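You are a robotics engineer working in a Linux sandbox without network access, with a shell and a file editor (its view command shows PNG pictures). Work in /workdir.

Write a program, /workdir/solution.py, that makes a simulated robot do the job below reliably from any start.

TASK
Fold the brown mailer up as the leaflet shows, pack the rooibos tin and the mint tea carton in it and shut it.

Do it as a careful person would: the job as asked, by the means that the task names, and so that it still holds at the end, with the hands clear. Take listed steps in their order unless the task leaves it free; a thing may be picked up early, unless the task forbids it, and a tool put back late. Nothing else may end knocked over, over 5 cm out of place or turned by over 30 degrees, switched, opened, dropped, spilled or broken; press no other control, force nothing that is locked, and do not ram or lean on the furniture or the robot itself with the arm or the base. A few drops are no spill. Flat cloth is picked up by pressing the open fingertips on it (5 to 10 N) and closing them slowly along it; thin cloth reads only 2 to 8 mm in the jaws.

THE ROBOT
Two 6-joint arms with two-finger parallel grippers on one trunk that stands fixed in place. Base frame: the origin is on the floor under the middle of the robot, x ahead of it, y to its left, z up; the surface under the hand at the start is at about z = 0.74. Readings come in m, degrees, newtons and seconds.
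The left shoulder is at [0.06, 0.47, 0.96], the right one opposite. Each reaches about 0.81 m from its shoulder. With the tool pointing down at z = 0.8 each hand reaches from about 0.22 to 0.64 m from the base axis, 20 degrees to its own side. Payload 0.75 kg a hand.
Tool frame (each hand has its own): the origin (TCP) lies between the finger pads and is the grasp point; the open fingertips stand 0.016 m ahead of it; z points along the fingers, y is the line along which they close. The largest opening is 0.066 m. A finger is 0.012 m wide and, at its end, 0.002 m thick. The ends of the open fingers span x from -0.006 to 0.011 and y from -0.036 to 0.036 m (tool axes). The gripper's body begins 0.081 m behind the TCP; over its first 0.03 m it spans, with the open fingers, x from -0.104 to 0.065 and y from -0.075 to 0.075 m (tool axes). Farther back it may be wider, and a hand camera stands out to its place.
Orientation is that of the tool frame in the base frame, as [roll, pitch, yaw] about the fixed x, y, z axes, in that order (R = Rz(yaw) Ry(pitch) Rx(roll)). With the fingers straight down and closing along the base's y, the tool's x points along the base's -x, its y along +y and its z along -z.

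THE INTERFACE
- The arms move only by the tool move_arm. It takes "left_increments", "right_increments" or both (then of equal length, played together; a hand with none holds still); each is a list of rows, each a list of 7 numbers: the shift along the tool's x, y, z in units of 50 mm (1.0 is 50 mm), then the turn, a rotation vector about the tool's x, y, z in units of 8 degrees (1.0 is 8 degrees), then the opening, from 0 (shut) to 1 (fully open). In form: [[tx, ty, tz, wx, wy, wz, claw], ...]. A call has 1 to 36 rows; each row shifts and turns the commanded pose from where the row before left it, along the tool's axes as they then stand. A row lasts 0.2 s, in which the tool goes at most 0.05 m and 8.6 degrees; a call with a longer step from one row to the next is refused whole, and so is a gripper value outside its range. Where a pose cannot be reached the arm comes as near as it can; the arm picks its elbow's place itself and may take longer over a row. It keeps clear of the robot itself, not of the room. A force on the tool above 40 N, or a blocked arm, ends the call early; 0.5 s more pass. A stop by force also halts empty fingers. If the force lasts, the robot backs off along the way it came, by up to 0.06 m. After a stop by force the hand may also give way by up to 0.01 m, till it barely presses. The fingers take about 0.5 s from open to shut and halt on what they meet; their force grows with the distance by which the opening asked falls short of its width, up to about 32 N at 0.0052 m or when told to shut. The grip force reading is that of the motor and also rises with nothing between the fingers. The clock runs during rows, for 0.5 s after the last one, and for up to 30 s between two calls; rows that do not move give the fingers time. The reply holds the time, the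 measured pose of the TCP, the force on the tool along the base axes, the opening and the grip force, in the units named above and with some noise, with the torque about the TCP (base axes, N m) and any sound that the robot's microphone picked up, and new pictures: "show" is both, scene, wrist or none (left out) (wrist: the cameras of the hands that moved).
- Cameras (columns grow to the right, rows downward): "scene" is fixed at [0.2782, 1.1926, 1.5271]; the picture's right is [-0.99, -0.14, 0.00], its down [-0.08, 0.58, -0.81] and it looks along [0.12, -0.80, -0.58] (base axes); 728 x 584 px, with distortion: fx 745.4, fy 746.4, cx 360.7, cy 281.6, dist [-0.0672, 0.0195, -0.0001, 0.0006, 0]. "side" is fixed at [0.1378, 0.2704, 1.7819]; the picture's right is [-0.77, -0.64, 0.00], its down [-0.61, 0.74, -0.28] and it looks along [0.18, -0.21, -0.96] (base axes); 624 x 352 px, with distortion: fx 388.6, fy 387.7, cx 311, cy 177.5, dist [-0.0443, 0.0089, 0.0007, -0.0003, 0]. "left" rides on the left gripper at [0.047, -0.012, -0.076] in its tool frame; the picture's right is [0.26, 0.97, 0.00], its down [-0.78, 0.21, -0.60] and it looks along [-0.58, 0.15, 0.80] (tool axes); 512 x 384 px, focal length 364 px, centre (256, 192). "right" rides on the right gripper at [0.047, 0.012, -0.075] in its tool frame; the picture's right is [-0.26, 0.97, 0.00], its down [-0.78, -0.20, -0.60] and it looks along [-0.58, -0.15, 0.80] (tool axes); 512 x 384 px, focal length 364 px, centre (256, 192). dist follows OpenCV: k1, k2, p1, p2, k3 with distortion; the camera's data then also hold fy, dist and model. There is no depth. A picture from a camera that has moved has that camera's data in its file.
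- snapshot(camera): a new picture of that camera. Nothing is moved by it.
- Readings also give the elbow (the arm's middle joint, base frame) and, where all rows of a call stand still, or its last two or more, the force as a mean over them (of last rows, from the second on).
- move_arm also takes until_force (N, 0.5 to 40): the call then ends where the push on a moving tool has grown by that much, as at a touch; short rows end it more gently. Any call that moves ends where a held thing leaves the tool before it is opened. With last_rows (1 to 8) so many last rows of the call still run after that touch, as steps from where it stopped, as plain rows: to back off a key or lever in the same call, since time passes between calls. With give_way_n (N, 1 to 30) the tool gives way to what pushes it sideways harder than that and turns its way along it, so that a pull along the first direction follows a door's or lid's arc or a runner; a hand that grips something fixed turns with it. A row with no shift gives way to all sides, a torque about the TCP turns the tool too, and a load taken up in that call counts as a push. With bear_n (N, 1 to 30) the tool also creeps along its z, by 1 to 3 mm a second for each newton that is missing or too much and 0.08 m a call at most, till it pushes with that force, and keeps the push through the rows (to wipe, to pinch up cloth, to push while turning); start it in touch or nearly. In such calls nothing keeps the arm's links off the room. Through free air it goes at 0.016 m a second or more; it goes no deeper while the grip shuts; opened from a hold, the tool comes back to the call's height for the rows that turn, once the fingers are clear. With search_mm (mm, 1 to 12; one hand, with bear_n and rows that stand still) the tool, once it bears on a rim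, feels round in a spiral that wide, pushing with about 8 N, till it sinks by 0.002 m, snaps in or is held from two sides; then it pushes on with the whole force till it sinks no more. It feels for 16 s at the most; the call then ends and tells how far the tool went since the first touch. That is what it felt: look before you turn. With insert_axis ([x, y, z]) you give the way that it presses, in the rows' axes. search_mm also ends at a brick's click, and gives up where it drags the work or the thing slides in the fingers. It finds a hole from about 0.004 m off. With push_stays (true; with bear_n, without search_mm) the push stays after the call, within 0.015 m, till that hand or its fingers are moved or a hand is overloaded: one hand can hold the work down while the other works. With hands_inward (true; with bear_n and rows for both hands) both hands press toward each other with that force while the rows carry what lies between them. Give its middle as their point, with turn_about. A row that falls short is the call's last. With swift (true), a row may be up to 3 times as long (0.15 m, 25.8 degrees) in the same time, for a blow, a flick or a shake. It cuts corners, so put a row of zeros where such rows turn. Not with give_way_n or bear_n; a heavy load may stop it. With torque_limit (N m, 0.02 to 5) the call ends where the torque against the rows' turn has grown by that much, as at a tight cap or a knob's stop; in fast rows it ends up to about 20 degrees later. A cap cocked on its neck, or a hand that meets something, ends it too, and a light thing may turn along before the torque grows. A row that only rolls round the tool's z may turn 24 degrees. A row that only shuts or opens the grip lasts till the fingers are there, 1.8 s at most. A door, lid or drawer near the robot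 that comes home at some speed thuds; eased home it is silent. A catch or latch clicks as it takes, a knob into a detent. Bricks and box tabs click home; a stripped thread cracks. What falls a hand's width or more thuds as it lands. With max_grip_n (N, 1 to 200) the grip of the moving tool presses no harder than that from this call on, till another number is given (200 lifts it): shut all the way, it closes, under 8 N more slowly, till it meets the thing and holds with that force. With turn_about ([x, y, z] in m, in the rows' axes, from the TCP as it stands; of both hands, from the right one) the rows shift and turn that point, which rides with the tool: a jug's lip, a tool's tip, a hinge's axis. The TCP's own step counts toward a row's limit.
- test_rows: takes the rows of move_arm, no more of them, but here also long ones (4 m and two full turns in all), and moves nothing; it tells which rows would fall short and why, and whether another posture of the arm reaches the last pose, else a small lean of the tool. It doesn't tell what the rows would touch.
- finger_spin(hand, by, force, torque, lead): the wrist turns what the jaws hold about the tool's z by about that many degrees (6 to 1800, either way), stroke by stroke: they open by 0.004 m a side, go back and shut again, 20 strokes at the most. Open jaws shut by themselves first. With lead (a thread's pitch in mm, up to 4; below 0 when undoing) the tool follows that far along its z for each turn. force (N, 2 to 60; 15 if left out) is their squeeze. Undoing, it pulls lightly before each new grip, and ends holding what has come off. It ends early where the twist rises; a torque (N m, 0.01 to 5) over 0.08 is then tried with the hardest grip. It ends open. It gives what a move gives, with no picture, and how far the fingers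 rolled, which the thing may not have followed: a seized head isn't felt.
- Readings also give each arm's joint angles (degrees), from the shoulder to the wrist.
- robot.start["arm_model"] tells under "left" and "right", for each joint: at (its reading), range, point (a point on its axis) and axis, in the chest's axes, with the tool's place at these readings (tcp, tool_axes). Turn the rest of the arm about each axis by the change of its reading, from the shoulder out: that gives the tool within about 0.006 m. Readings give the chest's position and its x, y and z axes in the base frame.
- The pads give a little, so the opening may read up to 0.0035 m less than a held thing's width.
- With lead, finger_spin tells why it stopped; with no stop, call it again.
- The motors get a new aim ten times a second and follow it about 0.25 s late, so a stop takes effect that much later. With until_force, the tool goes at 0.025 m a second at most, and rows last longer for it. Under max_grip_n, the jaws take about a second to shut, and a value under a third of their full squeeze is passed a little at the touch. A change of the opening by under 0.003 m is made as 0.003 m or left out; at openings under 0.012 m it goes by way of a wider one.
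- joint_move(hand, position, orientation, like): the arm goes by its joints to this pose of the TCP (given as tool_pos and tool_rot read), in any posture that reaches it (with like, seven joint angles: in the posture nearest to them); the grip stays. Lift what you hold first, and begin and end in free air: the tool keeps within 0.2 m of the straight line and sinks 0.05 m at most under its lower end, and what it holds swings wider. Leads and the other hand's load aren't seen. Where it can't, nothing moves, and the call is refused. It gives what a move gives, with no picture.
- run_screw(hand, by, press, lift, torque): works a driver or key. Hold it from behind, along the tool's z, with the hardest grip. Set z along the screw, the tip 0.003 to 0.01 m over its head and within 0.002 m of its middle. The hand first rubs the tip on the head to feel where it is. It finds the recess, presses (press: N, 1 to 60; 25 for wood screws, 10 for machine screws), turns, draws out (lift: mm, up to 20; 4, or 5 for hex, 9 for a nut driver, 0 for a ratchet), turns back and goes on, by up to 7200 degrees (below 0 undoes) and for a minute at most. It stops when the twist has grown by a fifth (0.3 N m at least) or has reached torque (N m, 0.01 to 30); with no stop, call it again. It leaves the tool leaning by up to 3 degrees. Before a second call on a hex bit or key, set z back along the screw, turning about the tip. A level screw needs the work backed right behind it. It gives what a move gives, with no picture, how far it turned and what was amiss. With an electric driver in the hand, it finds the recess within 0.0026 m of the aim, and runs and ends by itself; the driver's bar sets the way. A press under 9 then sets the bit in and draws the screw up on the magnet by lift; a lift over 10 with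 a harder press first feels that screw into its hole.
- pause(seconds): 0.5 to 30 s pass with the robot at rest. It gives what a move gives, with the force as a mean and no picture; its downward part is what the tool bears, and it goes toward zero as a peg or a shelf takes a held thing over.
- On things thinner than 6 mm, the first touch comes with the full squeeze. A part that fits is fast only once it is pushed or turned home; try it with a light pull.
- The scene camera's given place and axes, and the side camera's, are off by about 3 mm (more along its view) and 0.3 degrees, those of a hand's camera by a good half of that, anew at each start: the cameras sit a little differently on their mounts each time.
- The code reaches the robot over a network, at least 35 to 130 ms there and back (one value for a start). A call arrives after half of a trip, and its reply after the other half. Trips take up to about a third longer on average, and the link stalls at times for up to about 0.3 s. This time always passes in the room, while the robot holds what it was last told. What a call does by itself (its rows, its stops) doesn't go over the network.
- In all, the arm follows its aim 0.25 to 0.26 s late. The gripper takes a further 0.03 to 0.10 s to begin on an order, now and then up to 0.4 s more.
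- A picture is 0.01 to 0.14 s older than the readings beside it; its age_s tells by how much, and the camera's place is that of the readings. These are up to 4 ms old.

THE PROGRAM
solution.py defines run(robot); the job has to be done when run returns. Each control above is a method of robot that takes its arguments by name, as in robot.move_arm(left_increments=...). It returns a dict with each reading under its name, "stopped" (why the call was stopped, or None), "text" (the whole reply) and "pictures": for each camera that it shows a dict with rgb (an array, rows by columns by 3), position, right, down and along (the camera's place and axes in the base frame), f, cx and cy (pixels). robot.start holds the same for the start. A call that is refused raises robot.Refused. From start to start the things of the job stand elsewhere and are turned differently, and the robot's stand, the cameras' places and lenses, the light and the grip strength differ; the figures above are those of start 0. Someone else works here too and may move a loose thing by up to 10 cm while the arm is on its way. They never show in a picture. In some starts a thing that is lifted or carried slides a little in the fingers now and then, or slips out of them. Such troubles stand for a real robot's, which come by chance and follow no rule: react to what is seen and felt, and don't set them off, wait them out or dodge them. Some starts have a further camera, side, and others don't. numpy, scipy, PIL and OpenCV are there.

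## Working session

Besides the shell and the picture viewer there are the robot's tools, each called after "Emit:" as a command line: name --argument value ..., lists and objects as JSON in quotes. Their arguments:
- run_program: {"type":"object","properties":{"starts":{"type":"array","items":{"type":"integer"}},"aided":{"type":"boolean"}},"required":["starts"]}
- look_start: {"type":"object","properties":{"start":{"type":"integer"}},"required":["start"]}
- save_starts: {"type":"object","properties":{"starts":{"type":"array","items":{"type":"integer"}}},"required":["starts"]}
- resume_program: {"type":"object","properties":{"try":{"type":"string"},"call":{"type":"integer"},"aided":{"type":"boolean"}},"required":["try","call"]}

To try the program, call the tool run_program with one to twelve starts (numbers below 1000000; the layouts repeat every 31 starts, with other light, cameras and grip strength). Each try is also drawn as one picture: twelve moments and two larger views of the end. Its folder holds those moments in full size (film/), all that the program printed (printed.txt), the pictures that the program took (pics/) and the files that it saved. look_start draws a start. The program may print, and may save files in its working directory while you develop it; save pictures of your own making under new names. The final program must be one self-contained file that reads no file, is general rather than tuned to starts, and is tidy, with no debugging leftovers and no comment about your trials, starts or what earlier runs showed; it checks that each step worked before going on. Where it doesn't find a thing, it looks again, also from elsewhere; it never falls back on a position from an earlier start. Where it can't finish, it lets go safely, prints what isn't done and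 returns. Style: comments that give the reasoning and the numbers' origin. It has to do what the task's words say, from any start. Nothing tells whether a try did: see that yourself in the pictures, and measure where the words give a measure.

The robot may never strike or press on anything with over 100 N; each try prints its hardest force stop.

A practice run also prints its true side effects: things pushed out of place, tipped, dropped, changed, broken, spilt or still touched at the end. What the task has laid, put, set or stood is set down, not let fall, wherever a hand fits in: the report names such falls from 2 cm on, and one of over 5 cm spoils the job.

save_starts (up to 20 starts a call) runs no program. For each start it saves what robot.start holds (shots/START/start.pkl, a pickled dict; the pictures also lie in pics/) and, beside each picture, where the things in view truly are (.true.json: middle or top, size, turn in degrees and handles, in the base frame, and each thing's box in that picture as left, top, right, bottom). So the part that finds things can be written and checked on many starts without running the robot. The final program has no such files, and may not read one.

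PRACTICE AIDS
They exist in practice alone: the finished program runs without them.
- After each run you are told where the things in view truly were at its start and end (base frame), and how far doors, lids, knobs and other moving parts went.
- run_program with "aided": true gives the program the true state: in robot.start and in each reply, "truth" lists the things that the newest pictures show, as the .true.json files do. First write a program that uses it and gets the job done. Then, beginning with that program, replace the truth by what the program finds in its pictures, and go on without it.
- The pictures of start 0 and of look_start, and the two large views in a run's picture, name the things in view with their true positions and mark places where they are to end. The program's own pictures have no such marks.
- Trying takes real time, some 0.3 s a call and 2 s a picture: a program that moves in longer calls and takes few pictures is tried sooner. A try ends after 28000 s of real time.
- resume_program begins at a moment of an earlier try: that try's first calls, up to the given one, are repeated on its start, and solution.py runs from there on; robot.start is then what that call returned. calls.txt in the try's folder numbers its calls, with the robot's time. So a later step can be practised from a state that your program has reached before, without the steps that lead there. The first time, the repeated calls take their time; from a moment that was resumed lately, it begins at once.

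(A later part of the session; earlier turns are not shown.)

```bash
cd /workdir && cat src/5_motion.py
```

```text
# ---------------------------------------------------------------------------------------------------
# Motion
# ---------------------------------------------------------------------------------------------------

# From here a hand is clear of the mailer in any state, and its camera takes in the whole of it.
WATCH = pose([0, 0.25, 0.12], tilt(-90, 25, -90))


class Hand:
    """One arm. Its poses and forces are given in the mailer's frame, and as if it were the left arm."""

    def __init__(self, bot, side):
        self.bot, self.side, self.world, self.chain = bot, side, bot.world, bot.world.chain[side]
        self.read(bot.robot.start)
        self.restart()
        self.opening = self.width

    def read(self, reply):
        R = Rotation.from_euler('xyz', reply[self.side + '_tool_rot'], degrees=True).as_matrix()
        self.measured = pose(reply[self.side + '_tool_pos'], R)
        rough = np.radians(reply[self.side + '_joint angles'])[Chain.JOINTS]
        self.reading = self.chain.ik(self.measured, rough)  # the pose is read more finely than the joints
        self.width = reply[self.side + '_gripper_width']
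        self.moment = np.array(reply[self.side + '_moment'])

    def restart(self):
        """Take the measured pose for the commanded one, as the robot does when it stops a move."""
        self.commanded, self.q, self.force, self.way = self.measured, self.reading, NO_FORCE, np.zeros(6)

    @property
    def other(self):
        return self.bot.hands[1 - SIDES.index(self.side)]

    @property
    def offsets(self):
        return self.world.x[World.OFFSETS[self.side]]

    def true_pose(self, q):
        return self.chain.fk(q + self.offsets)

    def to_base(self, T):
        return self.world.mailer() @ sided(self.side, T)

    def from_base(self, T):
        return sided(self.side, inv(self.world.mailer()) @ T)

    @property
    def now(self):
        return self.from_base(self.true_pose(self.reading))

    @property
    def post(self):
        """Where the hand watches from. It follows the mailer, but not its turn and not far aside."""
        x, y = self.world.mailer()[:2, 3]
        return self.from_base(on_table(max(x, 0.31), np.clip(y, -0.05, 0.05)) @ sided(self.side, WATCH))

    def hinge(self, name):
        """The hinge of that name; of a pair, the one on this hand's side."""
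        return name if name in HINGES else f'{self.side} {name}'

    def angle(self, name):
        return self.world.angle(self.hinge(name))

    def plan(self):
        return Plan(self)

    def commands(self, steps):
        """For each step of a plan, the poses to command (within a row's limits) and the opening.

        The joints are springs with friction, so the command leads the wanted pose by the friction's lag
        and by the deflection that gives the wanted force. That sets forces far better than they are read.
        """
        out, A = [], self.commanded
        settled = (self.q if self.force.any() else self.reading).copy()
        least = np.radians(0.08)
        for q, opening, F in steps:
            T, J = self.chain.jacobian(q)
            bend, more = (J.T @ np.r_[f, np.cross(T[:3, :3] @ TIP, f)] / STIFFNESS for f in (F, F - self.force))
            # A push that only eases keeps its lead; reversing that would let go altogether.
            moves, loads = abs(q - settled) > least, (abs(more) > least) & ((F - self.force) @ F >= 0)
            self.way = np.where(moves, np.sign(q - settled), np.where(loads, np.sign(more), self.way))
            settled[moves] = q[moves]
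            B = self.chain.fk(q + self.chain.lead(q, self.way) + bend)
            distance, angle = gap(A, B)
            n = int(np.ceil(max(distance / 0.049, angle / 7.9, 1e-9)))
            out.append([(between(A, B, (k + 1) / n), opening) for k in range(n)])
            A, self.q, self.opening, self.force = B, q, opening, F
        return out

    def row(self, T, opening):
        """The row of move_arm that takes the commanded pose to T."""
        D, self.commanded = inv(self.commanded) @ T, T
        claw = float(np.clip(opening / OPEN, 0, 1))
        return [*(D[:3, 3] / 0.05).tolist(), *(np.degrees(rotvec(D[:3, :3])) / 8).tolist(), claw]


class Plan:
    """A hand's next moves, built up by chained calls.

    Each step lasts 0.2 s and holds the joint readings to reach, the opening, and the force that the
    fingertips are to exert. An opening or a push stays until another one is given.
    """

    def __init__(self, hand):
        self.hand, self.steps = hand, []
        self.q, self.opening, self.force = hand.q, hand.opening, hand.force

    @property
    def end(self):
        return self.hand.from_base(self.hand.true_pose(self.q))

    def add(self, q, opening, force):
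        self.q, self.opening, self.force = q, self.opening if opening is None else opening, force
        self.steps.append((self.q, self.opening, self.force))

    def reaching(self, T, true_q):
        q = true_q - self.hand.offsets
        if gap(self.hand.true_pose(q), T)[0] > 2e-4 or self.hand.chain.room(q) < 2:
            raise Trouble(f'the {self.hand.side} hand cannot reach {T[:3, 3].round(3)}')
        return q

    def line(self, *targets, opening=None, push=None, step=0.025, spin=6):
        """Straight lines through the targets, by at most step, spin and 5 N at a time."""
        hand = self.hand
        for target in targets:
            A, B, F = hand.true_pose(self.q), hand.to_base(target), self.force
            G = F if push is None else hand.world.mailer()[:3, :3] @ (push * [1, sign(hand.side), 1])
            distance, angle = gap(A, B)
            n = max(1, int(np.ceil(max(distance / step, angle / spin, np.linalg.norm(G - F) / 5) - 1e-6)))
            for t in np.arange(1, n + 1) / n:
                T = between(A, B, t)
                self.add(self.reaching(T, hand.chain.ik(T, self.q + hand.offsets)), opening, F + (G - F) * t)
        return self

    def swing(self, target, opening=None):
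        """Even turns of the joints to the target, slower at the end so that the arm does not overrun."""
        chain, start, T = self.hand.chain, self.q, self.hand.to_base(target)
        change = self.reaching(T, chain.posture(T)) - start
        path = [chain.fk(start + change * t) for t in np.linspace(0, 1, 9)]
        n = int(np.ceil(8 * max(max(d / 0.04, a / 7) for d, a in map(gap, path, path[1:]))))
        done = np.cumsum([0.5] + [1] * max(n - 1, 0) + [0.5, 0.2])
        for t in done / done[-1]:
            self.add(start + change * t, opening, NO_FORCE)
        return self

    def retire(self):
        return self.swing(self.hand.post, OPEN)

    def stay(self, n, opening=None):
        for _ in range(n):
            self.add(self.q, opening, self.force)
        return self

    def by(self, x=0.0, y=0.0, z=0.0, **options):
        return self.line(shifted(self.end, x, y, z), **options)

    def back(self, distance, **options):
        return self.line(backed(self.end, distance), **options)

    def relax(self):
        return self.line(self.end, push=NO_FORCE)

    def press(self, T, force):
        return self.line(shifted(T, z=0.006), T, step=0.01).line(T, push=-force * Z)

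    def run(self, **options):
        return self.hand.bot.run(self, **options)


class Bot:
    """The robot: it plays plans, takes pictures and keeps the World up to date."""

    def __init__(self, robot):
        self.robot, self.world = robot, World(robot.start)
        self.hands = self.left, self.right = [Hand(self, side) for side in SIDES]
        self.fixed_cameras = [name for name in robot.start['pictures'] if name not in SIDES]
        self.things = [Thing(name, self) for name in GOODS]
        self.tints, self.locked = {}, set()

    def call(self, control, **arguments):
        try:
            return getattr(self.robot, control)(**arguments)
        except self.robot.Refused as refusal:
            raise Unfinished(f'the robot refused a call: {refusal}')

    def clearance(self, plans, alone=False):
        """The least room between a hand and the table, the robot's plate or (unless alone) the other hand."""
        steps = {hand: [(hand.q, hand.opening, None)] for hand in self.hands}
        steps.update({plan.hand: plan.steps for plan in plans})
        least = np.inf
        for i in range(max(map(len, steps.values()))):
            places = {hand: (hand.side, hand.true_pose(q), opening) for hand, own in steps.items()
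                      for q, opening, _ in [own[min(i, len(own) - 1)]]}
            for hand, (side, T, opening) in places.items():
                points = apply(T, hand_points(side, opening))
                if any(plan.hand is hand for plan in plans):
                    least = min(least, distance_to_plate(points), points[:BODY_POINTS, 2].min() - TABLE)
                if not alone:
                    least = min(least, distance_to_hand(points, *places[hand.other]))
        return least

    def room_to_card(self, hand, q, opening, standing=False):
        """The room between a hand and the mailer, or only those of its parts that stand off the table."""
        card = np.vstack([apply(T, CARD_POINTS[name]) for name, T in self.world.panels().items()])
        card = card[card[:, 2] > TABLE + 0.01] if standing else card
        return distance_to_hand(card, hand.side, hand.true_pose(q), opening) if len(card) else np.inf

    def run(self, *plans, carrying=False, **options):
        """Play the plans together. Returns the number of clicks heard."""
        if self.clearance(plans) < -0.002:
            raise Trouble('a hand would run into the robot or the table')
        hands, n, aims, clicks = [plan.hand for plan in plans], max(len(plan.steps) for plan in plans), [], 0
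        commands = [plan.hand.commands(plan.steps + plan.steps[-1:] * (n - len(plan.steps))) for plan in plans]
        for step in zip(*commands):
            aims += [{hand: poses[min(k, len(poses) - 1)] for hand, poses in zip(hands, step)}
                     for k in range(max(map(len, step)))]
        while aims:
            reply = self.call('move_arm', **options, **{
                hand.side + '_increments': [hand.row(*aim[hand]) for aim in aims[:36]] for hand in aims[0]})
            for hand in self.hands:
                hand.read(reply)
            clicks += reply.get('heard', '').count('click')
            stop = reply['stopped']
            if not stop:
                aims = aims[36:]
            elif 'left the tool' in stop and not carrying:
                # Card that slides between closing jaws counts as lost. The move is taken up where it
                # ended; a hand that was holding still has been eased off too, and has to press again.
                row = int(re.search(r'row (\d+)', stop).group(1))
                aims = [{**{hand: (hand.commanded, hand.opening) for hand in self.hands}, **aim} for aim in aims[row - 1:]]
                aims[:1] = [{hand: (between(hand.measured, T, t), opening) for hand, (T, opening) in aims[0].items()}
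                            for t in (0.33, 0.67, 1)]
                for hand in self.hands:
                    hand.commanded = hand.measured
            else:
                for hand in self.hands:
                    hand.restart()
                raise Trouble(stop)
        return clicks

    def view(self, name, picture):
        hand = dict(zip(SIDES, self.hands)).get(name)
        return View(name, picture, self.tints, *((hand.reading, hand.width) if hand else ()))

    def snap(self, cameras):
        return [self.view(name, self.call('snapshot', camera=name)['pictures'][name]) for name in cameras]

    def look(self, *outcomes, cameras=('left', 'right', 'scene')):
        """Find the mailer again. Each outcome gives angles that the last step may have left hinges at.

        The first outcome is the likeliest, but those hinges may be anywhere, or have stayed as they were.
        Any other hinge that is bent may have given by a few degrees. The mailer mostly creeps by some
        millimetres; if it is not found there, it is sought as far off as someone may have moved it.
        """
        world, views = self.world, self.snap(cameras)
        free, before = [hinge for hinge in HINGES if hinge not in self.locked], world.mailer()
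        expected = outcomes[0] if outcomes else {}
        guesses = [*outcomes[1:], {hinge: world.angle(hinge) for hinge in expected}] if outcomes else []
        world.expect({hinge: world.angle(hinge) for hinge in free if abs(world.angle(hinge)) > 2}, 3)
        world.expect(expected, 8)
        for doubt, hinges in ((0.005, expected), (0.04, expected), (0.005, free), (0.08, free)):
            world.expect({hinge: world.angle(hinge) for hinge in hinges}, 8)
            world.expect_mailer(before, doubt)
            if world.look(views, hinges, 6 if doubt < 0.01 else 14, guesses):
                if gap(before, world.mailer())[0] > 0.012:  # a fit from far off is rough
                    world.expect_mailer(world.mailer(), 0.005)
                    world.look(views, hinges)
                return views
        raise Trouble('the mailer is not seen as expected')

    def watch(self, *outcomes):
        self.run(*(hand.plan().retire().stay(2) for hand in self.hands))
        for hand in self.hands:
            # In free air a hand comes to rest within 5 mm of its aim, unless its commands have lost count.
            aim = hand.chain.fk(hand.q)
            if gap(hand.measured, aim)[0] > 0.008:
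                hand.commanded, hand.q = hand.measured @ inv(aim) @ hand.commanded, hand.reading
        views = self.look(*outcomes)
        for thing in self.things:
            thing.follow(views)

    def withdraw(self):
        """Ease off, let go, and take each hand out by the way that brushes least card."""
        self.run(*(hand.plan().relax().stay(2) for hand in self.hands))
        holding = [hand for hand in self.hands if hand.width - hand.opening > 0.001]
        if holding:
            self.run(*(hand.plan().stay(4, min(hand.width + 0.02, OPEN)) for hand in holding), max_grip_n=200)
        for hand in self.hands:
            ways = []
            for back, out, up in ((0, 0, 0), (0.08, 0, 0), (0, 0, 0.09), (0, 0.08, 0.02), (0.04, 0.03, 0.08),
                                  (0, 0.03, 0), (0.12, 0, 0.02), (0, 0.06, 0.08)):
                try:
                    plan = hand.plan().back(back, step=0.01).by(y=out, z=up, step=0.01).swing(hand.post)
                except Trouble:
                    continue
                brushed = sum(max(0.004 - self.room_to_card(hand, q, opening), 0) for q, opening, _ in plan.steps)
                if self.clearance([plan]) > -0.002:
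                    ways.append((brushed, plan))
            if ways:
                min(ways, key=lambda way: way[0])[1].run()
```

```bash
cd /workdir && cat src/7_pack.py
```

```text
# ---------------------------------------------------------------------------------------------------
# Moving the tin and the carton
# ---------------------------------------------------------------------------------------------------

# The jaws across a thing's width, their ends 5 mm over its underside. The lean keeps the camera off the lid.
GRASP = at([0, 0, 0.005], tilt(0, 12, 180), TIP)
# From here the hand's camera has the whole thing in view.
INSPECT = shifted(GRASP, x=0.03, z=0.09)
HALF_TURN = pose([0, 0, 0], turn(Z, 180))
# Each thing goes on its own side of the tray, with room for a finger between them.
PACKED = pose([0.002, 0.032, THICK])
# The way down into the tray and out again, under the lid's lean and over the walls, and a view into it.
INTO_TRAY = [at([x, y, z], tilt(0, lean, 180), TIP) for x, y, z, lean in
             ((-0.03, 0.14, 0.12, 28), (-0.025, 0, 0.085, 28), (-0.015, 0, 0.045, 19))]
LOOK_IN = at([-0.02, 0.01, 0.16], tilt(0, 28, 180), TIP)
# Where a hand goes to look for a thing that no camera has seen (base frame).
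LOOKOUTS = [pose([x, y, TABLE + 0.17], tilt(0, 0, yaw)) for x, y, yaw in
            ((0.3, 0.3, 0), (0.42, 0.3, 160), (0.33, 0.42, 0), (0.42, 0.42, 140), (0.36, 0.3, 90), (0.36, 0.3, -90))]
# The parts of the table that the mailer or a low part of a hand passes over: x from, x to, greatest |y|.
WORK_AREA = [(0.17, 0.61, 0.17), (0.22, 0.555, 0.255), (0.32, 0.49, 0.29), (0.32, 0.41, 0.37)]


class Thing:
    """The tin or the carton, the hand that moves it, and where it was last seen (base frame)."""

    def __init__(self, name, bot):
        self.name, self.bot, self.width = name, bot, GOODS[name][1]
        self.pose = self.hand = None
        self.in_tray = self.packed = False

    def sight(self, views, floor=TABLE):
        """The best fit in these views, or None. A hand's camera is nearer and counts for more."""
        fits = [(overlap + 0.2 * (view.name in SIDES), T) for view in views
                for overlap, T in [self.bot.world.find_goods(view, self.name, floor)] if overlap > 0.45]
        return max(fits, key=lambda fit: fit[0])[1] if fits else None

    def follow(self, views):
        """Note it if the fixed camera has a clear view of the thing somewhere else."""
        overlap, T = (0, None) if self.in_tray or self.pose is None else self.bot.world.find_goods(views[-1], self.name)
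        if overlap > 0.7 and gap(T, self.pose)[0] > 0.02:
            self.pose = T

    def seek(self):
        bot = self.bot
        for T in [None] + LOOKOUTS:
            for hand in bot.hands if T is not None else ():
                with suppress(Trouble):
                    hand.plan().swing(hand.from_base(sided(hand.side, T)), OPEN).stay(2).run()
            self.pose = self.sight(bot.snap([*bot.fixed_cameras, *SIDES]))
            if self.pose is not None:
                return
        raise Unfinished(f'the {self.name} is nowhere to be seen')

    def handle(self, T):
        """The thing's pose as its hand sees it, turned end for end if that is the easier way to take it."""
        hand, ways = self.hand, []
        for way in (hand.from_base(T), hand.from_base(T) @ HALF_TURN):
            try:
                plan = hand.plan().swing(way @ INSPECT, OPEN).line(way @ GRASP)
            except Trouble:
                continue
            room = min(self.room_to_plate(way), self.bot.room_to_card(hand, plan.q, OPEN, standing=True), 0.03)
            clear = self.bot.world.clear[cells(apply(hand.to_base(way @ GRASP), hand_points(hand.side, OPEN)))].mean()
            ways.append((room + 0.03 * clear + 1e-4 * hand.chain.room(plan.q), way))
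        if not ways:
            raise Trouble(f'the {self.name} is out of reach')
        return max(ways, key=lambda way: way[0])[1]

    def room_to_plate(self, T):
        return distance_to_plate(apply(self.hand.to_base(T @ GRASP), hand_points(self.hand.side, OPEN)))

    def draw_out(self, R, shift):
        """Slide a thing that the jaws cannot get at, with a fingertip on it."""
        hand = self.hand
        T = at(self.pose[:3, 3] + GOODS_HEIGHT * Z, R, TIP)
        plan = hand.plan().swing(hand.from_base(shifted(T, *shift[:2], 0.09)), 0).line(hand.from_base(shifted(T, z=0.07)))
        plan.press(hand.from_base(T), 6).line(hand.from_base(shifted(T, *shift)), step=0.008).relax().by(z=0.07).run()
        self.pose = shifted(self.pose, *shift)

    def locate(self):
        """Bring the hand over the thing and look, until the thing is where the hand expects it.

        Returns its pose as the hand sees it. Once the tray is folded, a thing that was lost may lie in it.
        """
        hand, bot = self.hand, self.bot
        nearest = lambda T: min((hand.from_base(self.pose) @ half for half in (np.eye(4), HALF_TURN)),
                                key=lambda way: gap(way, T)[1])
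        for _ in range(6):
            if self.in_tray or (self.pose is None and bot.locked):
                look_in(hand.plan().swing(INTO_TRAY[0], OPEN))
                if self.in_tray:
                    return nearest(PACKED)
            if self.pose is None:
                self.seek()
            T = self.handle(self.pose)
            if bot.room_to_card(hand, hand.plan().swing(T @ GRASP).q, OPEN, standing=True) < 0.003:
                self.draw_out(tilt(0, 12, 180), 0.06 * np.sign(self.pose[1, 3] - bot.world.mailer()[1, 3]) * Y)
                continue
            hand.plan().swing(shifted(T @ INSPECT, z=0.02), OPEN).line(T @ INSPECT).stay(2).run()
            self.pose = self.sight(bot.snap([hand.side]))
            if self.pose is not None and gap(nearest(T), T)[0] < 0.015 and gap(nearest(T), T)[1] < 20:
                if self.room_to_plate(nearest(T)) > 0.01:
                    return nearest(T)
                self.draw_out(tilt(180, 15, 0), 0.045 * X)
        raise Trouble(f'the {self.name} is not seen clearly')

    def take(self):
        """Grip the thing with 15 N, which does not dent the carton. Returns the pose that it was taken at."""
        hand, T = self.hand, self.locate() @ GRASP
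        plan = hand.plan().line(INTO_TRAY[1], opening=self.width + 0.012) if self.in_tray else hand.plan()
        plan.line(shifted(T, z=0.03), step=0.015).stay(1).run()
        expected, self.pose = self.pose, self.sight(self.bot.snap([hand.side]))
        if self.pose is None or gap(self.pose, expected)[0] > 0.02:
            raise Trouble(f'the {self.name} is no longer under the hand')
        plan = hand.plan().line(T, step=0.008).stay(1)
        if self.in_tray and self.bot.room_to_card(hand, plan.q, plan.opening, standing=True) < -0.004:
            raise Trouble(f'the jaws do not fit round the {self.name}')
        plan.run()
        hand.plan().stay(7, 0).run(max_grip_n=15)
        check_grip(hand, self.width - 0.005, self.width + 0.003, 'the ' + self.name)
        return T

    def carry(self, plan):
        self.pose = None
        plan.run(carrying=True)
        check_grip(self.hand, self.width - 0.005, self.width + 0.003, 'the ' + self.name)

    def set_down(self, T):
        hand = self.hand
        self.carry(hand.plan().line(shifted(T, z=0.012), step=0.012).line(T, push=-3 * Z, step=0.004))
        hand.plan().relax().stay(4, self.width + 0.007).run(max_grip_n=200)
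        self.pose = hand.to_base(T @ inv(GRASP))
        hand.plan().line(shifted(T, z=0.03)).run()

    def move(self, route, goal):
        """Take the thing along the route to the goal. If that fails with it in the hand, it is put back."""
        hand, origin = self.hand, self.take()
        try:
            way = route(hand.plan(), origin)
            self.carry(way)
            self.set_down(goal)
        except Trouble:
            if hand.width > self.width - 0.005 and hand.opening == 0:
                plan = hand.plan().relax()
                if self.pose is None:
                    reached = np.argmin([np.linalg.norm(q - hand.reading) for q, _, _ in way.steps])
                    for step in way.steps[reached::-1]:
                        plan.add(*step)
                plan.run()
                self.set_down(origin)
            raise


def footprint(T, margin):
    """The map's cells under a thing, and those within the margin of it."""
    local = apply(inv(T), np.dstack([MAP, np.full(MAP.shape[:2], TABLE)]))
    return (abs(local[..., :2]) < np.max(list(GOODS.values()), 0) / 2 + margin).all(2)


def needed_area(bot):
    """The work area, and the blank's way to it while it is flat."""
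    area = np.zeros(MAP.shape[:2], np.uint8)
    for first, last, half_width in WORK_AREA:
        area[(MAP[..., 0] > first) & (MAP[..., 0] < last) & (abs(MAP[..., 1]) < half_width)] = 1
    if bot.world.angle('back') < 10:
        for t in np.linspace(0, 1, 20):
            paint_blank(area, between(bot.world.mailer(), FOR_BACK, t), 1.04)
    return area > 0


def in_the_way(thing):
    return thing.pose is None or (needed_area(thing.bot) & footprint(thing.pose, 0.003)).any()


def clear_table(bot):
    for thing in bot.things:
        if in_the_way(thing):
            park(thing)
            bot.watch()


def park(thing):
    """Put a thing that lies in the way on the nearest bare part of the table that is not needed."""
    bot, hand = thing.bot, thing.hand
    thing.locate()
    if in_the_way(thing):
        free = (bot.world.bare | footprint(thing.pose, 0.025)) & ~needed_area(bot)
        free = cv2.erode(np.uint8(free), np.ones((21, 13), np.uint8)) > 0  # 105 x 65 mm
        for x, y in sorted(MAP[free][::3], key=lambda p: np.linalg.norm(p - thing.pose[:2, 3])):
            try:
                goal = thing.handle(on_table(x, y)) @ GRASP
            except Trouble:
                continue
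            if thing.room_to_plate(goal @ inv(GRASP)) > 0.02:
                break
        else:
            raise Trouble(f'there is no room to put the {thing.name} aside')
        thing.move(lambda plan, T: plan.line(shifted(T, z=0.035)).swing(shifted(goal, z=0.035)), goal)
        hand.plan().line(goal @ inv(GRASP) @ INSPECT).run()


def look_in(plan):
    """End a plan with a look into the tray. Note what lies in it, and what of that lies in its place.

    A thing has to keep to its own half, and 8 mm from the walls that a wing or the tuck flap slides down.
    """
    hand = plan.hand
    plan.line(LOOK_IN).stay(2).run()
    views = hand.bot.snap([hand.side])
    for thing in hand.bot.things:
        T = thing.sight(views, TABLE + THICK)
        if T is not None and (abs(hand.from_base(T)[:2, 3]) < [WALL, OUTER]).all():
            x, y, _ = apply(thing.hand.from_base(T), goods_corners(thing.name)).T
            thing.pose, thing.in_tray, thing.packed = T, True, x.min() > -0.05 and -0.004 < y.min() < y.max() < 0.073
        elif thing.in_tray:
            thing.pose, thing.in_tray, thing.packed = None, False, False
    hand.plan().line(INTO_TRAY[0]).run()


def pack(thing):
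    hand, T = thing.hand, PACKED @ GRASP

    def route(plan, origin):
        plan.line(shifted(origin, z=0.01))
        if not thing.in_tray:
            plan.line(shifted(origin, z=0.035)).swing(shifted(T, -0.04, 0.23, 0.095))
            plan.line(shifted(T, -0.035, 0.1, 0.092), shifted(T, -0.012, 0, 0.092), shifted(T, -0.003, 0, 0.06))
        return plan

    square_tray(thing.bot)
    thing.move(route, T)
    thing.in_tray = True
    look_in(hand.plan().line(shifted(T, -0.012, 0, 0.09)))


# ---------------------------------------------------------------------------------------------------
# Closing
# ---------------------------------------------------------------------------------------------------

def hold_tray(hand):
    """Hold the tray down with a fingertip on each of the two things in it."""
    hand.plan().swing(INTO_TRAY[0], OPEN).line(*INTO_TRAY[1:]).run()
    hold(hand, at([-0.014, 0, THICK + GOODS_HEIGHT], tilt(0, 12, 180), TIP), 16)


def leave_tray(hand):
    return hand.plan().relax().line(*INTO_TRAY[::-1]).retire()


def crease_tuck(hand):
    """Take the tuck flap by its faces, from the side, and turn it over to 110 degrees."""
    def grip(angle):
        M = panel('tuck', back=90, lid=lid_angle(hand.bot), tuck=angle)
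        return at(apply(M, [TUCK + 0.032, 0.058, 0]), frame(-Y - 0.2 * M[:3, 0], x=M[:3, 0]), TIP)

    square_tray(hand.bot)
    first = hand.angle('tuck')
    hold_tray(hand.other)
    hand.plan().swing(backed(grip(first), 0.075), 0.05).line(grip(first), step=0.015).stay(4, 0).run()
    check_grip(hand, 0.0008, 0.006, 'the tuck flap')
    plan = hand.plan().line(*map(grip, np.linspace(first, 110, 15)[1:])).stay(12)
    plan.line(*map(grip, (100, 90, 80, 70, 62))).stay(3, 0.03).back(0.125).run()
    leave_tray(hand.other).run()


# The way of the finger that sweeps a wing in: out from the wing's crease and inside the lid (mm).
WING_SWEEP = [(75, -26), (43, -24), (44, 0), (42, 19), (33, 31), (18, 39), (2, 41), (-16, 38)]


def fold_wing(hand):
    """Like an ear, at the height where the wing is widest."""
    def place(out, inside, opening=50):
        x = WALL - 0.048 * cs(lid_angle(hand.bot))[1] + (opening / 2 - inside) / 1e3
        return at([x, WING + out / 1e3, 0.113], tilt(-90, 78, -90), TIP)

    square_tray(hand.bot)
    way, (out, inside) = [place(*p) for p in WING_SWEEP], WING_SWEEP[-1]
    hold_tray(hand.other)
    plan = hand.plan().swing(shifted(way[0], y=0.015, z=0.01), 0.05).line(way[1], step=0.015).line(*way[2:], step=0.006)
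    plan = pinch(plan, lambda inside, opening: place(out, inside, opening), inside)
    plan.line(place(10, 36, 60), shifted(place(75, 36, 60), z=0.01), step=0.015).run()
    leave_tray(hand.other).run()


def lean_lid(hand):
    """Crease the lid's hinge by pressing straight down on the tuck's crease; that needs no hold."""
    def place(angle, above=0.0):
        M = panel('tuck', back=90, lid=angle, tuck=hand.angle('tuck') + 4)
        return at(apply(M, [TUCK + 0.006, 0, -THICK / 2 - 0.002]) + above * Z, tilt(0, 16, 180), TIP)

    square_tray(hand.bot)
    first = lid_angle(hand.bot)
    plan = hand.plan().swing(shifted(place(first, 0.025), y=0.16), OPEN).line(place(first, 0.014))
    plan.line(*map(place, np.linspace(first, 40, 8)), push=-3.5 * Z, step=0.008)
    plan.line(*map(place, np.linspace(40, 71, 7)), push=-3 * Z, step=0.008).stay(20)
    for angle, force in ((60, 2), (50, 1), (41, 0)):
        plan.line(place(angle), push=-force * Z, step=0.012)
    plan.line(place(38, 0.02), step=0.012).by(y=0.16, z=0.01).run()


# An open finger behind the back wall, which takes the push that curls the tuck under.
BACKSTOP = at([0.064, 0, 0.038], turn(X, -40) @ tilt(0, -15, 0), TIP)
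# Angles of the lid and the tuck that bring the tuck's edge down just inside the front wall.
CLOSING = np.array([(42, 62), (43, 80), (45, 96), (49, 108), (54, 113), (61, 113), (68, 111)], float)


def corner_grip(lid, tuck):
    """The jaws astride the tuck's crease, a finger 30 mm down the tuck and one 20 mm down the lid: pose,
    opening, and the force that holds both creases (0.17 N m at 115 degrees, 0.24 N m at 70)."""
    on_lid, on_tuck = (panel(name, back=90, lid=lid, tuck=tuck) for name in ('lid', 'tuck'))
    p, q = apply(on_tuck, [TUCK + 0.03, 0, -THICK / 2]), apply(on_lid, [TUCK - 0.02, 0, -THICK / 2])
    curl, length = max(0.17 * (tuck - 60) / 55 / 0.03, 0), TUCK - LID
    lower = (np.clip(0.24 * (lid - 35) / 35, 0, 0.26) - curl * (0.03 + length * cs(tuck)[0])) / (length - 0.02)
    R = frame(np.cross(Y, q - p), x=Y) @ turn(Y, -np.interp(lid + tuck, [104, 150], [15, 5]))
    return at((p + q) / 2 + 0.008 * Y, R, TIP), np.linalg.norm(p - q), curl * on_tuck[:3, 2] + lower * on_lid[:3, 2]


def lid_press(angle, lean):
    return at(apply(panel('lid', back=90, lid=angle), [TUCK - 0.02, 0, -THICK / 2]), tilt(0, lean, -90), pad(1, 0.05))


def curl_tuck(hand):
    """Curl the tuck under and steer it in behind the front wall."""
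    bot, backer, way = hand.bot, hand.other, CLOSING.copy()
    way[0] = lid_angle(bot), hand.angle('tuck')
    T, opening, _ = corner_grip(*way[0])
    bot.run(hand.plan().swing(shifted(T, y=0.14, z=0.04), opening).line(shifted(T, z=0.04), shifted(T, z=0.012)),
            backer.plan().swing(shifted(BACKSTOP, 0.025, 0.12, 0.03), OPEN))
    bot.run(hand.plan().line(T, step=0.008),
            backer.plan().line(shifted(BACKSTOP, 0.012, 0.01), BACKSTOP, step=0.01))
    correction = np.zeros(3)
    for i in range(len(way) - 1):
        plan, backing = hand.plan(), backer.plan()
        for t in quarters(i, i + 1):
            T, opening, force = corner_grip(*blend(way, t))
            plan.line(shifted(T, *correction), opening=opening, push=0.7 * force)
            backing.line(BACKSTOP, push=-np.clip(0.7 * force[0], 1, 4) * X)
        bot.run(plan.stay(1), backing)
        # The arm is soft and the creases' force is known only roughly, so what it lags by is added.
        correction = np.clip(correction + 0.7 * (apply(T, TIP) - apply(hand.now, TIP)) * [1, 0, 1], -0.02, 0.02)
    bot.run(hand.plan().line(lid_press(71, 35), lid_press(74, 20), opening=0.05, push=-3 * Z, step=0.006),
            backer.plan().relax())


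def shut_lid(hand):
    """Press the lid home. It stays down by more than 70 degrees only if the tuck is in already."""
    bot, backer = hand.bot, hand.other
    curl = lid_angle(bot) < 70
    if curl:
        curl_tuck(hand)
    else:
        hand.plan().swing(shifted(lid_press(74, 20), z=0.05), 0.05).line(lid_press(74, 20)).run()
    plan = hand.plan()
    for angle, lean, force in ((78, 15, 4), (82, 10, 5), (86, 8, 6), (90, 8, 7), (92, 8, 10)):
        plan.line(lid_press(angle, lean), push=-force * Z, step=0.006)
    plan.stay(15).relax().by(z=0.05, step=0.01).run()
    if curl:
        backer.plan().line(shifted(BACKSTOP, 0.012, 0.01), shifted(BACKSTOP, 0.025, 0.12, 0.03)).run()
```

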